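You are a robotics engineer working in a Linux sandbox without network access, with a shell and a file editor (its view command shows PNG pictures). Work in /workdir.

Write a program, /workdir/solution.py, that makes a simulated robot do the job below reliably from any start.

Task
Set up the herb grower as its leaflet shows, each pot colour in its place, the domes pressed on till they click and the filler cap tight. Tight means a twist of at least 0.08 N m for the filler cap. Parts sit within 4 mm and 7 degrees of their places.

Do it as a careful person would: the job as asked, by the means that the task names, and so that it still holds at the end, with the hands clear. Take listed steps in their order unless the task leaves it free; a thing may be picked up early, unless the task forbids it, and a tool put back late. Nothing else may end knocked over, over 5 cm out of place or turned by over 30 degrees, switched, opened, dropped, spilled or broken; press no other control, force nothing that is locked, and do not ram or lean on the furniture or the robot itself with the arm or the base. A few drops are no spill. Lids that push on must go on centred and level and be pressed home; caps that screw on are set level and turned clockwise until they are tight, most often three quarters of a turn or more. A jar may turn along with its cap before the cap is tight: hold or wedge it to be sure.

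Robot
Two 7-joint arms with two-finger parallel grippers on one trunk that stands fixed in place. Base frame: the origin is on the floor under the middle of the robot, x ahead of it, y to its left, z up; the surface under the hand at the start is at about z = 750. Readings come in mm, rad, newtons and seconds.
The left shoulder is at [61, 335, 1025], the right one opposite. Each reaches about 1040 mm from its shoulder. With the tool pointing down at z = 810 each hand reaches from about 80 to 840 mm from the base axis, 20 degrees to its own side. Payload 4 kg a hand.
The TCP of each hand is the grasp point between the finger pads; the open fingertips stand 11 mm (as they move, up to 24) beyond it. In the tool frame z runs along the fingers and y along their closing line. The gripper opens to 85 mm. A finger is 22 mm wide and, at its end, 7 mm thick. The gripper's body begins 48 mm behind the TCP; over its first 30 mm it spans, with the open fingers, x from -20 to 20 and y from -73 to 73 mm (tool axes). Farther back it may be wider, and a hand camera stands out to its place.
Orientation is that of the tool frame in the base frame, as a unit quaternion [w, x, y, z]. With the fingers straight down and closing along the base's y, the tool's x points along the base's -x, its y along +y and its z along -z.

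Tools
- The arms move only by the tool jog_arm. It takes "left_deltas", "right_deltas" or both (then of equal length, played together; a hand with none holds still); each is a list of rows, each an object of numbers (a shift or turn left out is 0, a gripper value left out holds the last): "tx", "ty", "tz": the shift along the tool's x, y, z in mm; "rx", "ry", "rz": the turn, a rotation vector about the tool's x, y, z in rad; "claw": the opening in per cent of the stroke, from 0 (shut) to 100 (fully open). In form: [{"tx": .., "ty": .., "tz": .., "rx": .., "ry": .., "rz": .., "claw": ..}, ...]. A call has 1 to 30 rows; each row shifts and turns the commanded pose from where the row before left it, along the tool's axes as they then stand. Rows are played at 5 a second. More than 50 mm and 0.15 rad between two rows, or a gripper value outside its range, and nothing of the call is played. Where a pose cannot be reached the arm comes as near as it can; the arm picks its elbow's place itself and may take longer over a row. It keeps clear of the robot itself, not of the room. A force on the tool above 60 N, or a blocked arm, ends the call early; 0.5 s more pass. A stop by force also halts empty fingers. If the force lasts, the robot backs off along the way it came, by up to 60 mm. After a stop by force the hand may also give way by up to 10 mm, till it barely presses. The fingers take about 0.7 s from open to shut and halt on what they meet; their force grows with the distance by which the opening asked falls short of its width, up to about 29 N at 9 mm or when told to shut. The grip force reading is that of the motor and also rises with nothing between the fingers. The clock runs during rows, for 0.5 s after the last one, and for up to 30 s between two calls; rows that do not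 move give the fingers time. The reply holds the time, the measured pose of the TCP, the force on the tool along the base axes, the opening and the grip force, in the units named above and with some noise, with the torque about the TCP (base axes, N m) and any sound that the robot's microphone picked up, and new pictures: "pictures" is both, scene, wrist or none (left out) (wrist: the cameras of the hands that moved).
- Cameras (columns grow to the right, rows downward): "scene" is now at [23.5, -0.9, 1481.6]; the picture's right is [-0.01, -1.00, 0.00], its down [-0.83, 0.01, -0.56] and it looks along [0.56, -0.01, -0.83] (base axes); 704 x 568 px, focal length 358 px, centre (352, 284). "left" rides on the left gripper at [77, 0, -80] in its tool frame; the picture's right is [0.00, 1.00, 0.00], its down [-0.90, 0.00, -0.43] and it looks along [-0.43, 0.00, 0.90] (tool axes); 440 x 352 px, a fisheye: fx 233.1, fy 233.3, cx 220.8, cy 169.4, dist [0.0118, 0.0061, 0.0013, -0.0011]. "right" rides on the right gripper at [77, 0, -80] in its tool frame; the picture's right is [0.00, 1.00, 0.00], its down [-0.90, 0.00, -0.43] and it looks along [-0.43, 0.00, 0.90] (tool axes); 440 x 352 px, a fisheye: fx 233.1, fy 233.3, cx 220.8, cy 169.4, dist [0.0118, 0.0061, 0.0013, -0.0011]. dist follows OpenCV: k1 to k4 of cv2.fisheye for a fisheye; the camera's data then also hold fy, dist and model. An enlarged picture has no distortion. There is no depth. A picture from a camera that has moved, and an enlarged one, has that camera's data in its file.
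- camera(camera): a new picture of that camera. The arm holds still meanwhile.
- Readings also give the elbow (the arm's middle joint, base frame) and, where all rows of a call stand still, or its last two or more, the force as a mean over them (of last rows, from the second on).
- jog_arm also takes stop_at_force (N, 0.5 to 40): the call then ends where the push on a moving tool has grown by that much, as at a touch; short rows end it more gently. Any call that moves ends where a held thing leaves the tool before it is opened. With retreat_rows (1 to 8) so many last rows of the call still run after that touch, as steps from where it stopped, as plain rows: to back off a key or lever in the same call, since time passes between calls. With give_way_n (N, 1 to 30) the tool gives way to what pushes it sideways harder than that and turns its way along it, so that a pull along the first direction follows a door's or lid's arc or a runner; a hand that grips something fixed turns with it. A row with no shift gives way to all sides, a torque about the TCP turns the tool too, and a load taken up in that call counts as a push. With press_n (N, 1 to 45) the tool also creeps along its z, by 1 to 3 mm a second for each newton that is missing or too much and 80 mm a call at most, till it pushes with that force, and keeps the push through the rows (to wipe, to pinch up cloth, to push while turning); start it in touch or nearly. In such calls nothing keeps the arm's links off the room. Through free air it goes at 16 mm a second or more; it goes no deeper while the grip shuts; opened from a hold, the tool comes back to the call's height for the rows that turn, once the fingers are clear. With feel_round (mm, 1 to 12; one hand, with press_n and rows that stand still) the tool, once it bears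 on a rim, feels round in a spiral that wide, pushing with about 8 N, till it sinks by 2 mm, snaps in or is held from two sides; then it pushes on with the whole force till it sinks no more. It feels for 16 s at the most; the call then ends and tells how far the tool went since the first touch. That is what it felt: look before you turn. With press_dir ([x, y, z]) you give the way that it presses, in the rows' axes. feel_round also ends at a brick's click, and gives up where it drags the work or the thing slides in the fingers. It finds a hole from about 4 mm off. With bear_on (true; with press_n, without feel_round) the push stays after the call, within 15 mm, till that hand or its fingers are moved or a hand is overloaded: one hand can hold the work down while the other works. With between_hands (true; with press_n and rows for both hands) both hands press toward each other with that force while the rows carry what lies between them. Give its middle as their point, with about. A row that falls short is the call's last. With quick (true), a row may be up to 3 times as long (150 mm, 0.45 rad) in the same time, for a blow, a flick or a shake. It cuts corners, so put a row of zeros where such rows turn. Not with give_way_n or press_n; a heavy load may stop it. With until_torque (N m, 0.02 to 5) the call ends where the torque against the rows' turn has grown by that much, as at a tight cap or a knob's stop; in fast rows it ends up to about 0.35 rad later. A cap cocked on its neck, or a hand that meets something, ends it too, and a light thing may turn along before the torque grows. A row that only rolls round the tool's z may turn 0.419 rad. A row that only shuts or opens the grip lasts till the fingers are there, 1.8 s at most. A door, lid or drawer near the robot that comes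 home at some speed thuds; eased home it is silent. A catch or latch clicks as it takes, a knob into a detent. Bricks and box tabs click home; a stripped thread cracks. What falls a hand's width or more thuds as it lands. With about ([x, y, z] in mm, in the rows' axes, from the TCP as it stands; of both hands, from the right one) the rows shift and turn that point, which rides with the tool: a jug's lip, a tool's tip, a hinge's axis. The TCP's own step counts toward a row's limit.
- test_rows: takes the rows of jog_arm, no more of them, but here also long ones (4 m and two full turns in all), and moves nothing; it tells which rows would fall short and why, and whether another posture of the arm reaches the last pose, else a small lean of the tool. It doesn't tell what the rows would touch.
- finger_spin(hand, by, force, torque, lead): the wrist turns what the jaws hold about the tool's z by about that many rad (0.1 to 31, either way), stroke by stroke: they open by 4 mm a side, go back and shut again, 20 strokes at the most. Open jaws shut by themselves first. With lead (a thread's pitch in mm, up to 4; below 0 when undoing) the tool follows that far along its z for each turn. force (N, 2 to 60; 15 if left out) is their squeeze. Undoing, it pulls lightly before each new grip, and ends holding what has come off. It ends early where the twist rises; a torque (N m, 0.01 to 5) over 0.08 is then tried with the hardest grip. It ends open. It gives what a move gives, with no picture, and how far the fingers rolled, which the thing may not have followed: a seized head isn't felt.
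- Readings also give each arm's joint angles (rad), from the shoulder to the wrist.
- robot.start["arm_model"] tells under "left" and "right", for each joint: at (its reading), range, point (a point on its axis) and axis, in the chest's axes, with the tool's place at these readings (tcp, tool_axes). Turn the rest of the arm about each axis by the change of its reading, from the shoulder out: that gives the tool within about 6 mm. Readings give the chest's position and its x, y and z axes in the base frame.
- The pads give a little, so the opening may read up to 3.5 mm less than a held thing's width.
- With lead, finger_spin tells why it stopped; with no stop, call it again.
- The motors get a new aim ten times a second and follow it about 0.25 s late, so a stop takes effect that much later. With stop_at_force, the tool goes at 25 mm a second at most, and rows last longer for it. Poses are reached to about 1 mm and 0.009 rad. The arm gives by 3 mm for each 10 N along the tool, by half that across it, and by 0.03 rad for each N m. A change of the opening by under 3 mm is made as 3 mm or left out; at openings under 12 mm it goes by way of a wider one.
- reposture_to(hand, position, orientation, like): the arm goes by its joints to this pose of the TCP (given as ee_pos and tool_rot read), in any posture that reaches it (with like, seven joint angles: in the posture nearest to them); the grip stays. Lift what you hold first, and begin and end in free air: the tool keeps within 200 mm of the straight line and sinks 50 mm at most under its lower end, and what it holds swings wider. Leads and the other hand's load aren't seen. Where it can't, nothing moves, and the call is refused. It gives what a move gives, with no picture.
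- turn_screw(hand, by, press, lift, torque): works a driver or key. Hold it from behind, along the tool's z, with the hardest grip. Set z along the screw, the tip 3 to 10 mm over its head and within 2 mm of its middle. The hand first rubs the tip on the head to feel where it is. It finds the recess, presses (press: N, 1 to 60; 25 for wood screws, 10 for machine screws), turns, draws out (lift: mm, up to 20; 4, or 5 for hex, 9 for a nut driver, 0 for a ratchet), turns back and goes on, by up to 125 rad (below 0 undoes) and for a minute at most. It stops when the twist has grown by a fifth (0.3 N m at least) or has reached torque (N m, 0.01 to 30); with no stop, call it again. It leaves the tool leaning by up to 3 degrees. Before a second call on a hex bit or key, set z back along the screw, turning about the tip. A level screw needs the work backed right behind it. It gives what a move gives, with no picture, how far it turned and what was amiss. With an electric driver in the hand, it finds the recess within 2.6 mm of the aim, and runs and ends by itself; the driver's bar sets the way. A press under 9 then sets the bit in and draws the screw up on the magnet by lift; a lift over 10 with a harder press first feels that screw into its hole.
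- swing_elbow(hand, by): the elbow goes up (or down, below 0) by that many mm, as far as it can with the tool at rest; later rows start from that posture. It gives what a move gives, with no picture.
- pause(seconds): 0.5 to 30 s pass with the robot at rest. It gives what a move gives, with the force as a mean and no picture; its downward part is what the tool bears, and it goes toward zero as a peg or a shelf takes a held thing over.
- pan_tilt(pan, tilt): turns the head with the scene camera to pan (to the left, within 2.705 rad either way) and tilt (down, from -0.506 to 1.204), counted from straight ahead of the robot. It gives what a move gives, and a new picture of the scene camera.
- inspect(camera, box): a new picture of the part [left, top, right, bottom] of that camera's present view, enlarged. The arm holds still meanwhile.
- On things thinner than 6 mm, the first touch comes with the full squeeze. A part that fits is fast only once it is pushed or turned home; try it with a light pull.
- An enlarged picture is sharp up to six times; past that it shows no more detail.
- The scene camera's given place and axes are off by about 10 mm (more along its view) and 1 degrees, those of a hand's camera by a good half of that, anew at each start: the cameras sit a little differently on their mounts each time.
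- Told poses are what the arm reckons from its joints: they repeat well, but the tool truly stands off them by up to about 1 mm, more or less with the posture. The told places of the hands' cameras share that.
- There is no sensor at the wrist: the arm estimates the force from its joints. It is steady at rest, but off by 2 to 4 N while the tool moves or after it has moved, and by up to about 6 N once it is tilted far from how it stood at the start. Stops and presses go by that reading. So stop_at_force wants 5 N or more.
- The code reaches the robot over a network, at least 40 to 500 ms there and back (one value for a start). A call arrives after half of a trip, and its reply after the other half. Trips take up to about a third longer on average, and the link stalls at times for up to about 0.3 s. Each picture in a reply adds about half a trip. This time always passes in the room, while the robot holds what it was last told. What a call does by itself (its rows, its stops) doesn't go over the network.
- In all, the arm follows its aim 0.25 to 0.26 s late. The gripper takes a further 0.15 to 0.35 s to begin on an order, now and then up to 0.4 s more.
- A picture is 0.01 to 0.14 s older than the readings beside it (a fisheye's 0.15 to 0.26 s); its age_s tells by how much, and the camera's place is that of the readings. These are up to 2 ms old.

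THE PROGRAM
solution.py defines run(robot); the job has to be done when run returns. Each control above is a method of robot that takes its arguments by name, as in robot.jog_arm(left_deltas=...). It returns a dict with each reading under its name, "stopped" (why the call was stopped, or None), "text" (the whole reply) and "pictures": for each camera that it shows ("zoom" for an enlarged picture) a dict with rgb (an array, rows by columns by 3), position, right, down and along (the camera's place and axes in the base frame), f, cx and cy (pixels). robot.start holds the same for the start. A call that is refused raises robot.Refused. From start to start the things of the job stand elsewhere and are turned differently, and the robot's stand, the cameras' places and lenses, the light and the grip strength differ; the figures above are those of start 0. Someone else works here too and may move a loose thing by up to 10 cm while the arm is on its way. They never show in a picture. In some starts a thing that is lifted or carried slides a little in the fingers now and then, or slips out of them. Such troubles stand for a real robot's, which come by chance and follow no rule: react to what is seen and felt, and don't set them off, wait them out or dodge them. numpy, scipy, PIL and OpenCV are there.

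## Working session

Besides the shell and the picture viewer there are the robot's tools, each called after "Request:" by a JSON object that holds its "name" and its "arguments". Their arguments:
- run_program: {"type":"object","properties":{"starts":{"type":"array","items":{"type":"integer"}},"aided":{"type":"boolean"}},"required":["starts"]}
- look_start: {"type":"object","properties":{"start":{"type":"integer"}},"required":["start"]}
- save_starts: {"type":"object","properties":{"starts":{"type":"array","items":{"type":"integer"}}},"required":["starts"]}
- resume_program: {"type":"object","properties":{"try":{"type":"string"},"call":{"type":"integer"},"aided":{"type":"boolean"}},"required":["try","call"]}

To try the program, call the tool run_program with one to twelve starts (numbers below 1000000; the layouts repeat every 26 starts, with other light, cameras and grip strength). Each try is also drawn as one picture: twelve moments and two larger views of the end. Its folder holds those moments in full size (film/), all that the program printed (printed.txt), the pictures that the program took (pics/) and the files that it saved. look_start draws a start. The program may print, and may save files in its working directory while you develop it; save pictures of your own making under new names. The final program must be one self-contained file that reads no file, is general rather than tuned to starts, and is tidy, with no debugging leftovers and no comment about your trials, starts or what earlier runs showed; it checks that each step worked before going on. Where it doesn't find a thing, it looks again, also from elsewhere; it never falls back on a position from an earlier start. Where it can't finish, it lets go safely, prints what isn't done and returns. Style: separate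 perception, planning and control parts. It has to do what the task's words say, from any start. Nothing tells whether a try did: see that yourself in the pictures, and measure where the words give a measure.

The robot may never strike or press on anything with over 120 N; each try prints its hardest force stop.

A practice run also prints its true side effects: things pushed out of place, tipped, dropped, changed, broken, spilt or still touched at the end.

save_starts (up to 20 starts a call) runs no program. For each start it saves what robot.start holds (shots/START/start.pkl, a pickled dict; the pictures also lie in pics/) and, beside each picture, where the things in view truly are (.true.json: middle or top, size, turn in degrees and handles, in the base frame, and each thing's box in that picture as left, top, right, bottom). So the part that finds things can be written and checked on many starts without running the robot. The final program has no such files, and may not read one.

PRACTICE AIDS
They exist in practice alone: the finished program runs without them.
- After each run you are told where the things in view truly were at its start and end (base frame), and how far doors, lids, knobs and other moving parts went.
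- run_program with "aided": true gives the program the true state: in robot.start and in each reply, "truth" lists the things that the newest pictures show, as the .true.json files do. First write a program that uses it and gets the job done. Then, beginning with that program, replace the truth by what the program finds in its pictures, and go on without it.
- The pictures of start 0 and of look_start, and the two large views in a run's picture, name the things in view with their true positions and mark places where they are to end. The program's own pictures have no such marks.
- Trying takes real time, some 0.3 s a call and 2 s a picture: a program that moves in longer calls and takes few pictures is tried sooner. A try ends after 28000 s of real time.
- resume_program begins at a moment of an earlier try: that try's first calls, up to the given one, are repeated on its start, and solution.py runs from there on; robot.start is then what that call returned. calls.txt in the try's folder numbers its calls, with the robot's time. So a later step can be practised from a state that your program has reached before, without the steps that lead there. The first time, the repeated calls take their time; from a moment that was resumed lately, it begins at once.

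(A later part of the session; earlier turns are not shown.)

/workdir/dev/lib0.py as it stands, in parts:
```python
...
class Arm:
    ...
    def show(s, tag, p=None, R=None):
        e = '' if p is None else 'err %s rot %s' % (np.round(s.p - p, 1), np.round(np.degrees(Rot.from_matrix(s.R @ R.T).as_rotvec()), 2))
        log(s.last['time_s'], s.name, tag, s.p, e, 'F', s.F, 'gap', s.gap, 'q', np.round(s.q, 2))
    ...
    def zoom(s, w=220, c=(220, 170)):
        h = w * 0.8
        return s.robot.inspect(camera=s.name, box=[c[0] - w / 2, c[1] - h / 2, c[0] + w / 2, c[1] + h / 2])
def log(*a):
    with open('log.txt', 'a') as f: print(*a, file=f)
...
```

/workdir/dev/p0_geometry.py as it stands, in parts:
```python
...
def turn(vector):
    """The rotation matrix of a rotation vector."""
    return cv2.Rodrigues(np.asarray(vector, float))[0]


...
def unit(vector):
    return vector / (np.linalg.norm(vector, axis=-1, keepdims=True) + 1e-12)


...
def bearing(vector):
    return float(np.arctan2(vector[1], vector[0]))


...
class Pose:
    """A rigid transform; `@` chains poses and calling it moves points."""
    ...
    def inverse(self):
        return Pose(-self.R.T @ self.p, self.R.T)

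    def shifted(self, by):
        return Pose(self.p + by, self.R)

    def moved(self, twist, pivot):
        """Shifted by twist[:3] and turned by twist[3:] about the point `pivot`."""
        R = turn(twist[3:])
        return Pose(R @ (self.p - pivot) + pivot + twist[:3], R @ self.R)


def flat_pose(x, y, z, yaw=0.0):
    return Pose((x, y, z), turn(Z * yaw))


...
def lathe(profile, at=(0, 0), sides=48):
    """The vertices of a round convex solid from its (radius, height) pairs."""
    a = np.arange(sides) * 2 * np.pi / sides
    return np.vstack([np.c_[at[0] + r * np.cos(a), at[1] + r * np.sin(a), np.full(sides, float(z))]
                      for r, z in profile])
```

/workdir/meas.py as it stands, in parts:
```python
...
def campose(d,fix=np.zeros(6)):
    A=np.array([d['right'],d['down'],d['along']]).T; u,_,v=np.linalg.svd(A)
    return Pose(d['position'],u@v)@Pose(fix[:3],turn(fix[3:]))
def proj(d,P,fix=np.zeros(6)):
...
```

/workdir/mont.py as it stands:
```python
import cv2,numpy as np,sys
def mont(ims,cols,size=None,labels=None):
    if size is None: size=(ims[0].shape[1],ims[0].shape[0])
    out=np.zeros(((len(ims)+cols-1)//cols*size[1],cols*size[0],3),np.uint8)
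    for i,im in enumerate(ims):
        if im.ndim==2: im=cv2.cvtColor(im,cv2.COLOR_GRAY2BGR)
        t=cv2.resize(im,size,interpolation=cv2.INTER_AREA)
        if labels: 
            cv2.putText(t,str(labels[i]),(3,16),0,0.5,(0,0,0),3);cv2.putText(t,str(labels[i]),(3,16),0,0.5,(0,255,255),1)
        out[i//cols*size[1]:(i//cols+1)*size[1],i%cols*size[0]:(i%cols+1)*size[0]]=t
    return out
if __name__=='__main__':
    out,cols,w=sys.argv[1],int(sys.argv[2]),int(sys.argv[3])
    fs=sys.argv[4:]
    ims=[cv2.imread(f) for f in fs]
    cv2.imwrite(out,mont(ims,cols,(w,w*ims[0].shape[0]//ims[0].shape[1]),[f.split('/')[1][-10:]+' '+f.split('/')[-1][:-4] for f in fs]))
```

```bash
cd /workdir; cat > dev/p1_kit.py <<'E'


# ======================================================================================
# The kit: the shapes of its parts, and their places as the leaflet shows them
# ======================================================================================

TABLE = 750.0


class Grip:
    """Where a part may be held, in the part's own frame."""

    def __init__(self, point, width, bite, floor, axis=None):
        self.point = np.array(point, float)     # midway between the pads
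        self.width = width
        self.bite = bite                        # how far the fingertips reach past the point
        self.floor = floor                      # on the upright part, the fingers stay above this height
        self.axis = axis                        # the closing line; None for any line across a round part


class Kind:
    """A kind of part. Its frame has z up and the origin under the part as it stands when mounted."""

    def __init__(self, name, colour, solids, count=1, marks=None, holes=(), grips=(), rests=None,
                 is_round=False, shading=None):
        self.name, self.colour, self.count = name, colour, count
        self.solids = solids                    # convex pieces that make up its body
        self.marks = marks or solids            # convex pieces whose outline shows in pictures
        self.holes = holes                      # pairs of the upper and lower edge of each hole
        self.grips = grips
        self.is_round = is_round
        self.shading = shading                  # +1 / -1: its marks are lighter / darker than what borders them
        self.rests = rests or [np.eye(3)]       # the attitudes in which it can lie, the likeliest first
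        self.points = np.vstack(solids)
        self.middle = (self.points.min(0) + self.points.max(0)) / 2
        self.size = float(np.ptp(self.points, axis=0).max())


def lying(rise):
    """The attitude of a round part on its side, its top end raised by this angle."""
    return turn(Y * (np.pi / 2 - rise))


def plate(xs, ys, z):
    return box(xs, ys, (z,))


def pot_kind(colour, count):
    return Kind(colour + ' pot', colour, [lathe([(13, 0), (17.5, 42)]), lathe([(22, 42), (22, 51)])], count,
                grips=[Grip((0, 0, 46), 44, 10, 30)], rests=[np.eye(3), lying(12 * DEG), turn(Y * np.pi)],
                is_round=True)


POTS = {'green': pot_kind('green', 2), 'yellow': pot_kind('yellow', 2), 'purple': pot_kind('purple', 1)}
PLUG = Kind('plug', 'brown', [lathe([(10, 0), (12.5, 48)])], 5, grips=[Grip((0, 0, 42), 24.5, 9, 28)],
            rests=[np.eye(3), lying(3 * DEG)], is_round=True)
DOME = Kind('dome', 'clear', [lathe([(19, 0), (19, 24), (17.5, 29), (14, 33), (8, 36), (0, 37)])], 5,
            grips=[Grip((0, 0, 19), 38, 10, 9)], rests=[np.eye(3), lying(0)], is_round=True)
CAP = Kind('filler cap', 'orange', [lathe([(15, 0), (15, 14)])], grips=[Grip((0, 0, 8), 30, 6, 2.5)], is_round=True)
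FLOAT_TOP = [lathe([(10.5, 50), (10.5, 53)]), lathe([(7.5, 53), (7.5, 77), (5, 80)])]
FLOAT = Kind('level float', 'red', [lathe([(6, 0), (6, 50)])] + FLOAT_TOP, marks=FLOAT_TOP,
             grips=[Grip((0, 0, 67), 15, 10, 56)], rests=[np.eye(3), lying(5 * DEG)], is_round=True)
POLE = Kind('lamp pole', 'grey', [box((-6, 6), (-10, 10), (0, 190))], shading=+1, rests=[lying(0)],
            marks=[box((-6,), (-10, 10), (0, 190))], grips=[Grip((0, 0, 150), 20, 5, 0, Y)])
LAMP = Kind('lamp', 'grey', [box((-111, -56), (-85, 85), (0, 8)), box((-102, -11), (-8.5, 8.5), (8, 26)),
                             box((-11, 11), (-14.5, 14.5), (2, 32))], shading=+1,
            marks=[plate((-111, -56), (-85, 85), 8), plate((-102, -11), (-8.5, 8.5), 26),
                   plate((-11, 11), (-14.5, 14.5), 32)],
            grips=[Grip((-66, 0, 18), 17, 9, 9.5, Y), Grip((-83.5, 24, 4), 55, 3, 1, X),
                   Grip((-83.5, -24, 4), 55, 3, 1, X)])

# The deck's frame is the tank's but for its height: x runs to the back, where the socket is, and y to the left.
DECK_LIP, DECK_TOP = 8.0, 12.0
POT_PLACES = [('green', (35, 75)), ('purple', (35, 0)), ('yellow', (35, -75)),
              ('yellow', (-32, 40)), ('green', (-32, -40))]
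FLOAT_PLACE, CAP_PLACE = (-44, 96), (-44, -96)
DECK_HOLES = [(18.2, place) for _, place in POT_PLACES] + [(6.8, FLOAT_PLACE)]
DECK = Kind('pot deck', 'dark', [box((-75, 75), (-120, 120), (DECK_LIP, DECK_TOP)),
                                 box((-71, 71), (-116, 116), (0, DECK_LIP)), box((-35, -5), (-4, 4), (DECK_TOP, 31)),
                                 lathe([(11, DECK_TOP), (11, 24)], CAP_PLACE)], shading=-1,
            marks=[box((-75, 75), (-120, 120), (DECK_LIP, DECK_TOP))], grips=[Grip((-20, 0, 23), 8, 10, 13.5, Y)],
            holes=[(lathe([(r, DECK_TOP)], at), lathe([(r, DECK_LIP)], at)) for r, at in DECK_HOLES])
TANK_RIM, SOCKET_X, SOCKET_TOP, SOCKET_FLOOR = 70.0, 84.5, 74.0, 30.0
TANK = Kind('tank', 'grey', [box((-75, 75), (-120, 120), (0, TANK_RIM)), box((75, 94), (-13.3, 13.3), (0, SOCKET_TOP))],
            marks=[plate((-75, 75), (-120, 120), TANK_RIM)], shading=+1,
            holes=[(plate((-71.5, 71.5), (-116.5, 116.5), TANK_RIM),) * 2])
RACK = Kind('rack', 'dark', [box((-21.5, 21.5), (-142, 142), (0, 5))] +
            [lathe([(14, 5), (14, 18)], (0, y), 12) for y in (122, 72, 22, -28, -78)] +
            [lathe([(10, 5), (10, 25)], (0, -126), 12)],
            marks=[box((-21.5, 21.5), (-142, 142), (0, 5))], shading=-1)

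SMALL_KINDS = list(POTS.values()) + [PLUG, CAP, FLOAT, DOME]
LARGE_KINDS = [DECK, LAMP, POLE, RACK]


class Thing:
    """One part, where it is believed to be."""

    def __init__(self, kind, pose, score=1.0):
        self.kind, self.pose, self.score = kind, pose, score

    @property
    def middle(self):
        return self.pose(self.kind.middle)

    @property
    def upright(self):
        return self.pose.R[2, 2] > 0.9

    def solids(self):
        return [self.pose(solid) for solid in self.kind.solids]


def resting(kind, attitude, yaw, xy, floor):
    """The pose of a part that rests on a level floor with its middle over xy."""
    R = turn(Z * yaw) @ attitude
    middle = R @ kind.middle
    return Pose((xy[0] - middle[0], xy[1] - middle[1], floor - (kind.points @ R[2]).min()), R)


# ---- The hand, in the tool frame -------------------------------------------------------

STROKE = 85.0
CAMERA = Pose((77, 0, -80), np.array([[0, -0.9032, -0.4293], [1, 0, 0], [0, -0.4293, 0.9032]]))


def tip_reach(gap):
    """How far the fingertips stand beyond the TCP at this opening; they swing on links."""
    return float(np.sqrt(57.15 ** 2 - (gap / 2 - 5.2) ** 2) - 32.8)


def finger_solids(gap):
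    half, tip = gap / 2, tip_reach(gap)
    finger = np.vstack([plate((-11, 11), (half, half + 7), tip), plate((-11, 11), (half, half + 13), tip - 36)])
    link = np.vstack([plate((-14, 14), (half, half + 16), tip - 36), plate((-20, 20), (half - 4, half + 31), tip - 50),
                      plate((-20, 20), (0, max(half + 31, 50)), -78)])
    return [finger, finger * (1, -1, 1), link, link * (1, -1, 1), box((-20, 20), (-38, 38), (-78, -48))]


HAND_BODY = [lathe([(36, -76), (46, -135), (47, -310)], sides=16), box((-64, -35), (-22, 22), (-128, -68)),
             box((35, 104), (-17, 17), (-114, -72)), box((35, 84), (-50, 50), (-168, -122))]
E
cat > dev/p2_perception.py <<'E'


# ======================================================================================
# Perception
# ======================================================================================

def ramp(value, low, high):
    """0 at `low`, 1 at `high` and beyond; `high` may be the smaller one."""
    return np.clip((value - low) / (high - low), 0, 1)


def disc(radius):
    size = 2 * max(1, int(round(radius))) + 1
    return cv2.getStructuringElement(cv2.MORPH_ELLIPSE, (size, size))


def log_colour(rgb):
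    """Brightness, red over green and blue over green, as logarithms."""
    value = np.log(cv2.GaussianBlur(rgb.astype(np.float32), (0, 0), 0.8) + 6)
    return np.stack([value.mean(-1), value[..., 0] - value[..., 1], value[..., 2] - value[..., 1]], -1)


def wood_colour(rgb):
    """The log colour of the table top in a wide picture: the reference for that camera's colours."""
    colour = log_colour(rgb).reshape(-1, 3)
    light, red, blue = colour.T
    return np.median(colour[(light > 4.2) & (abs(red - 0.07) < 0.15) & (blue > -0.6) & (blue < -0.13)], axis=0)


def fill(mask, pixels, value=1):
    """Paints the convex hull of some pixels."""
    hull = cv2.convexHull(np.round(np.clip(pixels, -1e4, 1e4) * 16).astype(np.int32))
    cv2.fillConvexPoly(mask, hull, value, cv2.LINE_8, 4)


def sample(image, pixels):
    pixels = pixels.astype(np.float32)
    return cv2.remap(image, pixels[..., 0], pixels[..., 1], cv2.INTER_LINEAR, borderMode=cv2.BORDER_REPLICATE)


class Camera:
    """What has been learnt about one camera: its colour cast and how it sits off its told place."""

    def __init__(self, name, rgb):
        self.name = name
        self.wood = wood_colour(rgb)
        self.mount = np.zeros(6)


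class View:
    """A picture without distortion, with the place that it was taken from."""

    def __init__(self, picture, camera, blind=()):
        u, _, v = np.linalg.svd(np.array([picture['right'], picture['down'], picture['along']]).T)
        self.told = Pose(picture['position'], u @ v)
        self.camera = camera
        self.f = picture['f']
        self.centre = np.array([picture['cx'], picture['cy']]) - 0.5
        self.rgb = cv2.GaussianBlur(picture['rgb'].astype(np.float32), (0, 0), 0.6)
        self.colour = log_colour(picture['rgb']) - camera.wood
        self.shape = self.rgb.shape[:2]
        self.blind = list(blind)                # solids of the robot that stand in the view
        self._likeness = {}

    def eye(self, mount=None):
        mount = self.camera.mount if mount is None else mount
        return self.told @ Pose(mount[:3], turn(mount[3:]))

    def project(self, points, mount=None):
        local = self.eye(mount).inverse()(points)
        return local[..., :2] / np.maximum(local[..., 2:], 5) * self.f + self.centre

    def unproject(self, pixel, z):
        eye = self.eye()
        ray = eye.R @ np.r_[(np.asarray(pixel) - self.centre) / self.f, 1]
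        return eye.p + ray * (z - eye.p[2]) / min(ray[2], -1e-3)

    def scale(self, point):
        """Pixels per mm at a point."""
        return self.f / max(20.0, self.eye().inverse()(point)[2])

    def holds(self, pixels, margin=0):
        return np.all((pixels >= margin) & (pixels <= np.array(self.shape[::-1]) - 1 - margin), axis=-1)

    def cover(self, solids, grow=0):
        """The mask of the pixels that some solids cover."""
        mask = np.zeros(self.shape, np.uint8)
        for solid in solids:
            fill(mask, self.project(solid))
        return (cv2.dilate(mask, disc(grow)) if grow else mask) > 0

    def hidden(self, solids=()):
        """The pixels behind the robot's hand or behind these solids."""
        return self.cover(self.blind, self.f / 90) | self.cover(solids, 2)

    def likeness(self, colour):
        """For each pixel, from 0 to 1, how much it looks like this colour."""
        if colour not in self._likeness:
            self._likeness[colour] = self._compute_likeness(colour).astype(np.float32)
        return self._likeness[colour]

    def _compute_likeness(self, colour):
        light, red, blue = np.moveaxis(self.colour, -1, 0)
        plain = ramp(red, 0.1, 0.05) * ramp(red, -0.3, -0.2) * ramp(blue, 0.55, 0.42)
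        if colour == 'green':
            return ramp(red, -0.18, -0.32) * ramp(blue, 0.35, 0.2)
        if colour == 'yellow':
            return ramp(blue, -0.2, -0.4) * ramp(red, -0.15, -0.05) * ramp(red, 0.42, 0.3)
        if colour == 'purple':
            return ramp(blue, 0.45, 0.65) * ramp(red, 0.02, 0.14)
        if colour == 'orange':
            return ramp(red, 0.28, 0.42) * ramp(blue + 0.4 * red, 0.02, -0.1)
        if colour == 'red':
            return ramp(red, 0.35, 0.6) * ramp(blue + 0.4 * red, -0.05, 0.1) * ramp(blue, 0.55, 0.4)
        if colour == 'brown':
            return (ramp(red, 0.04, 0.09) * ramp(red, 0.45, 0.33) * ramp(light, -0.05, -0.25)
                    * ramp(blue, -0.42, -0.28) * ramp(blue, 0.3, 0.18))
        if colour == 'dark':
            return plain * ramp(blue, 0.08, 0.16) * ramp(light, -0.25, -0.45)
        if colour == 'grey':
            return plain * ramp(blue, 0.11, 0.18) * ramp(light, -0.5, -0.3)
        if colour == 'wood':
            return ramp(red, -0.13, -0.08) * ramp(red, 0.4, 0.3) * ramp(blue, -0.3, -0.2) * ramp(blue, 0.19, 0.14)
        return plain * ramp(light, -0.7, -0.45) * ramp(self._narrow(blue), 0.04, 0.12)

    def _narrow(self, channel):
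        """What stands out of a channel over no more than a dome's width: not glare, nor large grey things."""
        radius = 26 * self.scale(self.unproject(np.array(self.shape[::-1]) / 2, TABLE + 30))
        step = max(1, int(radius / 8))
        small = cv2.resize(np.maximum(channel, -0.02), None, fx=1 / step, fy=1 / step, interpolation=cv2.INTER_AREA)
        broad = cv2.morphologyEx(small, cv2.MORPH_OPEN, disc(radius / step))
        return channel - cv2.resize(broad, self.shape[::-1])


# ---- Fitting a shape to the edges in pictures ----------------------------------------------

def contour(view, pose, solid, spacing=4.0):
    """Points of a convex solid along its outline in a view, with the outward directions in the picture."""
    pixels = view.project(pose(solid))
    order = cv2.convexHull(pixels.astype(np.float32), returnPoints=False)[:, 0]
    start, end = order, np.roll(order, -1)
    sides = pixels[end] - pixels[start]
    lengths = np.linalg.norm(sides, axis=1) + 1e-9
    ends = np.cumsum(lengths)
    along = np.linspace(0, ends[-1], int(np.clip(ends[-1] / spacing, 16, 240)), endpoint=False)
    side = np.searchsorted(ends, along, 'right')
    share = 1 - (ends[side] - along) / lengths[side]
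    points = solid[start[side]] + share[:, None] * (solid[end[side]] - solid[start[side]])
    normals = unit(sides[side][:, ::-1] * (1, -1))
    normals *= np.sign(np.sum(normals * (view.project(pose(points)) - pixels[order].mean(0)), axis=1))[:, None]
    return points, normals


def depth_inside(pixels, corners):
    """How many pixels deep some pixels lie inside the convex hull of the corners."""
    hull = cv2.convexHull(corners.astype(np.float32))
    return np.array([cv2.pointPolygonTest(hull, (float(u), float(v)), True) for u, v in pixels])


def outline(view, kind, pose, hidden):
    """The points of a part that should show as edges in a view, with their outward directions."""
    found = []
    for index, mark in enumerate(kind.marks):
        points, normals = contour(view, pose, mark)
        pixels = view.project(pose(points))
        flat = np.ptp(mark[:, 2]) == 0
        covers = kind.solids[index + 1:len(kind.marks)] if flat else kind.marks[:index] + kind.marks[index + 1:]
        keep = np.ones(len(points), bool)
        for cover in covers:
            keep &= depth_inside(pixels, view.project(pose(cover))) < -1
        found.append((points[keep], normals[keep]))
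    for upper, lower in kind.holes:
        for edge, other in [(upper, lower)] if upper is lower else [(upper, lower), (lower, upper)]:
            points, normals = contour(view, pose, edge)
            keep = depth_inside(view.project(pose(points)), view.project(pose(other))) > -0.05
            found.append((points[keep], -normals[keep]))
    points, normals = (np.vstack(column) for column in zip(*found))
    pixels = view.project(pose(points))
    keep = view.holds(pixels, 4) & (view.eye().inverse()(pose(points))[:, 2] > 20)
    keep[keep] = ~hidden[tuple(np.round(pixels[keep]).astype(int).T[::-1])]
    return points[keep], normals[keep]


class Edges:
    """The edges found in one view near where a part's outline is expected."""

    def __init__(self, view, kind, pose, hidden, reach):
        self.view = view
        points, normals = outline(view, kind, pose, hidden)
        self.expected = len(points)
        if not self.expected:
            self.points, self.normals, self.pixels = points, normals, normals
            return
        pixels = view.project(pose(points))
        span = int(np.ceil(2 * reach))
        steps = np.arange(-span - 5, span + 6) / 2
        lines = pixels[:, None] + normals[:, None] * steps[None, :, None]
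        slope = np.gradient(sample(view.rgb, lines), 0.5, axis=1)
        if kind.shading:
            strength = np.maximum(0, -kind.shading * slope[..., 2 if kind.shading > 0 else 1])
            weight = np.ones_like(strength)
        else:
            strength = np.linalg.norm(slope, axis=-1) / np.sqrt(3)
            like = sample(view.likeness(kind.colour), lines)
            weight = (0.1 + np.roll(like, 4, axis=1)) * (1 - 0.8 * np.roll(like, -4, axis=1))
        peak = (strength >= np.roll(strength, 1, axis=1)) & (strength >= np.roll(strength, -1, axis=1))
        merit = (np.sqrt(strength) * weight * peak * np.exp(-0.5 * (steps / reach) ** 2))[:, 5:-5]
        rows, best = np.arange(len(points)), merit.argmax(1) + 5
        before, at, after = (strength[rows, best + shift] for shift in (-1, 0, 1))
        offset = steps[best] + 0.25 * (before - after) / np.minimum(before - 2 * at + after, -1e-6)
        keep = (merit.max(1) > 0) & (at > 2.0)
        self.points, self.normals = points[keep], normals[keep]
        self.pixels = (pixels + normals * offset[:, None])[keep]

    def misses(self, pose, mount=None):
        """How far, in pixels, the outline at this pose lies off the found edges."""
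        return np.sum((self.view.project(pose(self.points), mount) - self.pixels) * self.normals, axis=1)


def robust_solve(misses, start, sigma, tolerance):
    """The parameters that best remove the misses, disregarding outliers, held near zero by their sigmas."""
    x = start.copy()
    for _ in range(4):
        now = misses(x)
        slopes = np.array([(misses(x + step) - now) / 0.01 for step in np.diag(sigma * 0.01)]).T
        weighted = slopes.T * (0.5 / (1 + (now / tolerance) ** 2) ** 2)
        x -= sigma * np.linalg.solve(weighted @ slopes + np.eye(len(x)), weighted @ now + x / sigma)
    return x


def agreement(edges, pose):
    """The share of the expected outline that has an edge right on it."""
    hits = sum(np.sum(abs(e.misses(pose)) < max(1.0, 0.35 * e.view.scale(pose.p))) for e in edges)
    return hits / max(20, sum(e.expected for e in edges))


def fit(views, thing, sigma, reach=5.0, axes=np.eye(3), pivot=None, covers=()):
    """The pose at which a part's outline lies on the edges in some views, and how well it does.

    `sigma` tells how far the part may be off along and about the axes; `covers` are solids that hide it.
    """
    sigma = np.maximum(np.array(sigma, float), 1e-5)
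    pivot = thing.middle if pivot is None else pivot
    hidden = [view.hidden(covers) for view in views]

    def posed(x):
        return thing.pose.moved(np.r_[axes @ x[:3], axes @ x[3:]], pivot)

    x = np.zeros(6)
    for share in (1, 0.6, 0.3, 0.15, 0.1):
        reaches = [max(2.0, share * reach * view.scale(thing.middle)) for view in views]
        edges = [Edges(view, thing.kind, posed(x), mask, r) for view, mask, r in zip(views, hidden, reaches)]
        x = robust_solve(lambda x: np.concatenate([e.misses(posed(x)) for e in edges]), x, sigma, max(reaches) / 2.5)
    return posed(x), agreement(edges, posed(x))


def fit_resting(views, thing, reach=5.0, covers=(), height=0.0):
    """Fits a part that can only slide and turn on its support."""
    spins = 0 if thing.kind.is_round and abs(thing.pose.R[2, 2]) > 0.9 else 0.1
    return fit(views, thing, (reach, reach, height, 0, 0, spins), reach, covers=covers)


# ---- Finding parts by colour and silhouette ------------------------------------------------

class Finder:
    """Matches the silhouettes of one kind of part to the patches of its colour in one view."""

    def __init__(self, view, kind, floor, covers):
        self.view, self.kind, self.floor = view, kind, floor
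        scale = view.scale(view.unproject(np.array(view.shape[::-1]) / 2, floor + 20))
        self.shrink = min(1.0, (100 if kind.size > 100 else 36) / (kind.size * scale))
        self.scale = scale * self.shrink
        self.border = int(kind.size * self.scale) + 8
        like = view.likeness(kind.colour)
        if kind.size < 100:
            like = cv2.morphologyEx(like, cv2.MORPH_CLOSE, disc(2.5 * scale))
        self.like = self._shrunk(like, 0)
        self.known = self._shrunk((~view.hidden(covers)).astype(np.float32), 0)
        self.like *= self.known

    def _shrunk(self, image, outside):
        small = cv2.resize(image, None, fx=self.shrink, fy=self.shrink, interpolation=cv2.INTER_AREA)
        return cv2.copyMakeBorder(small, *[self.border] * 4, cv2.BORDER_CONSTANT, value=outside)

    def _project(self, points):
        return (self.view.project(points) + 0.5) * self.shrink - 0.5 + self.border

    def _unproject(self, pixel, z):
        return self.view.unproject((pixel - self.border + 0.5) / self.shrink - 0.5, z)

    def _silhouette(self, pose):
        """The part's mask, and the pixel at which that mask begins."""
        marks = [self._project(pose(mark)) for mark in self.kind.marks]
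        corner = np.floor(np.vstack(marks).min(0)).astype(int) - 5
        size = np.minimum(np.ceil(np.vstack(marks).max(0)).astype(int) + 6 - corner, 400)
        mask = np.zeros(size[::-1], np.uint8)
        for mark in marks:
            fill(mask, mark - corner)
        for upper, _ in self.kind.holes:
            fill(mask, self._project(pose(upper)) - corner, 0)
        return mask, corner

    def _match(self, pose, reach):
        """Slides the silhouette by up to `reach` pixels; gives the best score and the pose there."""
        mask, corner = self._silhouette(pose)
        low = np.maximum(corner - reach, 0)
        high = np.minimum(corner + mask.shape[::-1] + reach, self.like.shape[::-1])
        if np.any(high - low < mask.shape[::-1]) or not mask.any():
            return 0.0, pose
        window = np.s_[low[1]:high[1], low[0]:high[0]]
        like, unknown = self.like[window], 1 - self.known[window]
        inner = mask.astype(np.float32)
        ring = cv2.dilate(inner, disc(4)) - inner
        scores = (cv2.matchTemplate(like + 0.5 * unknown, inner / inner.sum(), cv2.TM_CCORR)
                  - cv2.matchTemplate(like + 0.1 * unknown, ring / ring.sum(), cv2.TM_CCORR))
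        _, score, _, at = cv2.minMaxLoc(scores)
        middle = pose(np.vstack(self.kind.marks).mean(0))
        return score, pose.shifted(self._unproject(self._project(middle) + low + at - corner, middle[2]) - middle)

    def _candidates(self, pixel, attitude):
        steps = 1 if self.kind.is_round and abs(attitude[2, 2]) > 0.9 else 24 if self.kind.is_round else 90
        for yaw in np.arange(steps) * 2 * np.pi / steps:
            pose = resting(self.kind, attitude, yaw, (0, 0), self.floor)
            middle = pose(np.vstack(self.kind.marks).mean(0))
            yield pose.shifted(self._unproject(pixel, middle[2]) - middle)

    def _best(self, pixel, reach):
        best = (0.0, None)
        for rank, attitude in enumerate(self.kind.rests):
            _, pose = max((self._match(pose, reach) for pose in self._candidates(pixel, attitude)), key=lambda m: m[0])
            score, pose = self._match(pose, 3)
            best = max(best, (score - 0.03 * bool(rank), pose), key=lambda m: m[0])
            if best[0] > 0.85:
                break
        return best

    def find(self):
        """The parts of this kind that the view shows."""
        things = []
        count, labels, stats, _ = cv2.connectedComponentsWithStats((self.like > 0.5).astype(np.uint8))
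        for label in range(1, count):
            for _ in range(3):
                pixels = np.argwhere((labels == label) & (self.like > 0.5))[:, ::-1]
                if len(pixels) < 20:
                    break
                area = self._silhouette(next(self._candidates(pixels.mean(0), self.kind.rests[0])))[0].sum()
                if not 0.3 < len(pixels) / max(area, 1) < 5:
                    break
                reach = int(max(5, np.ptp(pixels, axis=0).max() * (0.2 if len(pixels) < 1.3 * area else 0.5)))
                score, pose = self._best(pixels.mean(0), reach)
                if score < 0.55:
                    break
                things.append(Thing(self.kind, pose, score))
                used = np.zeros(self.like.shape, np.uint8)
                for mark in self.kind.marks:
                    fill(used, self._project(pose(mark)))
                used = cv2.dilate(used, disc(1)) > 0
                self.like[used], self.known[used] = 0, 0
        return things


def find_things(view, kind, covers=(), floor=TABLE):
    """The parts of a kind that a view shows on a floor, each scored by silhouette and edges together."""
    things = []
    for thing in Finder(view, kind, floor, covers).find():
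        thing.pose, edges = fit_resting([view], thing, 4.0, covers)
        thing.score = (thing.score + edges) / 2
        if edges > 0.4:
            things.append(thing)
    return things


# ---- The tank, and the cameras' mounts as measured on it --------------------------------------

def find_tank(view, near, reach):
    """The tank within `reach` of a place, by the thin light line of its rim; None if it doesn't show."""
    cell, rim = 1.5, TABLE + TANK_RIM
    steps = np.arange(-reach - 150, reach + 150, cell)
    xs, ys = np.meshgrid(near[0] + steps, near[1] + steps)
    pixels = view.project(np.stack([xs, ys, np.full_like(xs, rim)], -1))
    light = sample(np.log(view.rgb[..., 2] + 6), pixels)
    line = ramp(cv2.morphologyEx(light, cv2.MORPH_TOPHAT, disc(4)), 0.02, 0.12) * view.holds(pixels)
    line = cv2.GaussianBlur((line * sample(view.likeness('grey'), pixels)).astype(np.float32), (0, 0), 1.2)
    best = (0.2, None)
    for yaw in np.arange(-30, 31, 1.5) * DEG:
        template = np.zeros((200, 200), np.float32)
        corners = flat_pose(0, 0, 0, yaw)(plate((-73.2, 73.2), (-118.2, 118.2), 0))[[0, 1, 3, 2], :2] / cell + 100
        cv2.polylines(template, [np.round(corners).astype(np.int32)], True, 1.0)
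        _, score, _, at = cv2.minMaxLoc(cv2.matchTemplate(line, template / template.sum(), cv2.TM_CCORR))
        if score > best[0]:
            best = (score, Thing(TANK, flat_pose(xs[0, at[0] + 100], ys[at[1] + 100, 0], TABLE, yaw), score))
    return best[1]


def calibrate(views, tank):
    """Solves for the tank's pose and for the mounts of the cameras of some views; tells how many views counted."""
    edges = []
    for view in views:
        seen = find_tank(view, tank.middle, 40)
        if seen:
            pose, quality = fit([view], seen, (5, 5, 10, 0.015, 0.015, 0.02), 5.0)
            if quality > 0.5:
                edges.append(Edges(view, TANK, pose, view.hidden(), 2.0))
    cameras = list({e.view.camera.name: e.view.camera for e in edges}.values())
    sigma = np.r_[30, 30, 0.3, 0.05, np.tile([5, 5, 5, 0.012, 0.012, 0.012], len(cameras))]

    def posed(x):
        return tank.pose.moved(np.r_[x[:3], 0, 0, x[3]], tank.pose.p)

    def misses(x):
        return np.concatenate([e.misses(posed(x), x[4:].reshape(-1, 6)[cameras.index(e.view.camera)]) for e in edges])

    if edges:
        x = np.zeros(len(sigma))
        for tolerance in (100, 10, 3, 1):
            x = robust_solve(misses, x, sigma, tolerance)
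        tank.pose = posed(x)
        for camera, mount in zip(cameras, x[4:].reshape(-1, 6)):
            camera.mount = mount
    return [e.view for e in edges]
E
cat > dev/load.py <<'E'
import glob,json,cv2,numpy as np,time
for f in sorted(glob.glob('/workdir/dev/p[0-9]_*.py')): exec(compile(open(f).read(),f,'exec'))
np.set_printoptions(suppress=True,precision=3,linewidth=220)
def load(f):
    d=json.load(open(f.replace('.png','.json'))); d={k:(np.array(v) if isinstance(v,list) else v) for k,v in d.items()}
    d['rgb']=cv2.imread(f)[...,::-1].copy(); d['file']=f; return d
def draw(view,things,k=1,blind=True):
    im=cv2.resize(np.clip(view.rgb[...,::-1],0,255).astype(np.uint8),None,fx=k,fy=k)
    for t in things:
        P,N=outline(view,t.kind,t.pose,view.hidden())
        for u,v in (view.project(t.pose(P))+.5)*k-.5: cv2.circle(im,(int(round(u)),int(round(v))),0,(255,0,255),-1)
        u,v=view.project(t.middle)*k
        if abs(u)<5000 and abs(v)<5000: cv2.putText(im,'%s%.2f'%(t.kind.name[:3],t.score),(int(u)+10,int(v)),0,.4,(255,0,0),1)
    if blind:
        for s in view.blind: cv2.polylines(im,[cv2.convexHull((view.project(s)*k).astype(np.int32))],True,(0,255,0),1)
    return im
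def hand_view(pic,cam,gap=85):
    v=View(pic,cam); tool=v.told@CAMERA.inverse(); v.blind=[tool(s) for s in finger_solids(gap)]; return v
from mont import mont
E
cat > t1.py <<'E'
exec(open('dev/load.py').read())
fs=sorted(glob.glob('runs/007_start0/pics/*zoom.png')); 
C={n:Camera(n,load(f'runs/007_start0/pics/000_{n}.png')['rgb']) for n in ('left','right','scene')}
for s in (1,2,3,4,5,9):
    p=load(f'runs/006_start{s}/pics/004_scene.png'); t0=time.time()
    t=find_tank(View(p,Camera('s',p['rgb'])),(580,0),300); print(s,t and (t.pose.p,bearing(t.pose.R[:,0]),t.score),time.time()-t0)
V=[hand_view(load(f),C['right' if i<5 else 'left']) for i,f in enumerate(fs[:10])]
tank=Thing(TANK,flat_pose(580,-30,750)); t0=time.time()
print(len(calibrate(V,tank)),tank.pose.p,bearing(tank.pose.R[:,0]),C['right'].mount,C['left'].mount,time.time()-t0)
ims=[]
for v in [V[0],V[1],V[9]]+[hand_view(load(f),C['left']) for f in fs[10:13]]+[hand_view(load(f),C['right']) for f in (fs[15],fs[19],fs[20],fs[21],fs[22],'runs/005_start0/pics/042_zoom.png')]:
    t0=time.time(); T=[]
    for k in SMALL_KINDS+LARGE_KINDS: T+=find_things(v,k,tank.solids())
    print([(t.kind.name,t.middle.round(1).tolist()) for t in T],round(time.time()-t0,2))
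    ims.append(draw(v,T+[tank]))
cv2.imwrite('tmp/m.png',mont(ims,4))
E
python3 t1.py
```

```text
1 (array([554.5,  21. , 750. ]), 0.0, 0.3126900792121887) 0.2644197940826416
2 (array([556., -90., 750.]), 0.026179938779914945, 0.36734580993652344) 0.2154226303100586
3 (array([557.5, -45. , 750. ]), 0.026179938779914945, 0.2281159609556198) 0.20895862579345703
4 (array([541., -96., 750.]), 0.026179938779914945, 0.27521824836730957) 0.20568323135375977
5 (array([557.5, -85.5, 750. ]), 0.026179938779914945, 0.4049404561519623) 0.20912909507751465
9 (array([ 562., -129.,  750.]), 0.026179938779914945, 0.43586868047714233) 0.20485711097717285
10 [564.106 -40.519 749.281] 0.0033627772933024548 [-1.933 -1.378  0.683  0.007 -0.002 -0.006] [ 0.828  0.012  8.498 -0.005 -0.012  0.008] 1.172767162322998
[('green pot', [598.1, 134.5, 775.5]), ('purple pot', [680.4, 128.5, 775.5]), ('plug', [446.1, -88.3, 774.0]), ('dome', [716.6, -57.9, 768.5]), ('dome', [712.7, -161.6, 768.5]), ('dome', [433.9, -24.8, 768.5])] 0.95
[('green pot', [598.4, 134.6, 775.5]), ('plug', [444.5, -90.5, 774.0]), ('plug', [545.9, -249.4, 774.0]), ('dome', [715.9, -58.8, 768.5]), ('dome', [432.6, -26.2, 768.5]), ('dome', [712.4, -163.4, 768.5]), ('lamp', [641.9, -252.9, 766.0])] 0.74
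[('purple pot', [683.1, 130.5, 775.5]), ('filler cap', [755.0, -438.2, 757.0]), ('dome', [714.8, -162.3, 768.5]), ('dome', [692.6, -295.0, 768.5]), ('dome', [718.8, -58.5, 768.5])] 0.81
[('pot deck', [413.7, 253.3, 765.5])] 0.52
[('yellow pot', [584.0, 463.2, 775.5]), ('lamp pole', [580.6, 401.4, 756.0])] 0.55
[('dome', [437.7, -26.0, 768.5]), ('pot deck', [414.4, 254.2, 765.5])] 0.51
[('level float', [841.1, -300.4, 759.6])] 0.15
[('plug', [593.6, -415.5, 774.0])] 0.24
[('dome', [708.5, -157.6, 768.5]), ('lamp', [640.3, -293.7, 766.0])] 0.66
[('lamp', [641.4, -293.6, 766.0])] 0.47
[('plug', [593.6, -417.4, 774.0]), ('plug', [547.4, -244.6, 774.0]), ('dome', [417.9, -431.7, 768.5]), ('lamp', [574.2, -293.1, 766.0]), ('rack', [504.0, -337.7, 762.5])] 0.91
[('plug', [545.4, -247.7, 774.0]), ('plug', [590.3, -423.7, 774.0]), ('filler cap', [754.8, -439.9, 757.0]), ('dome', [686.5, -494.5, 768.5]), ('lamp', [642.9, -291.2, 766.0])] 0.7
```

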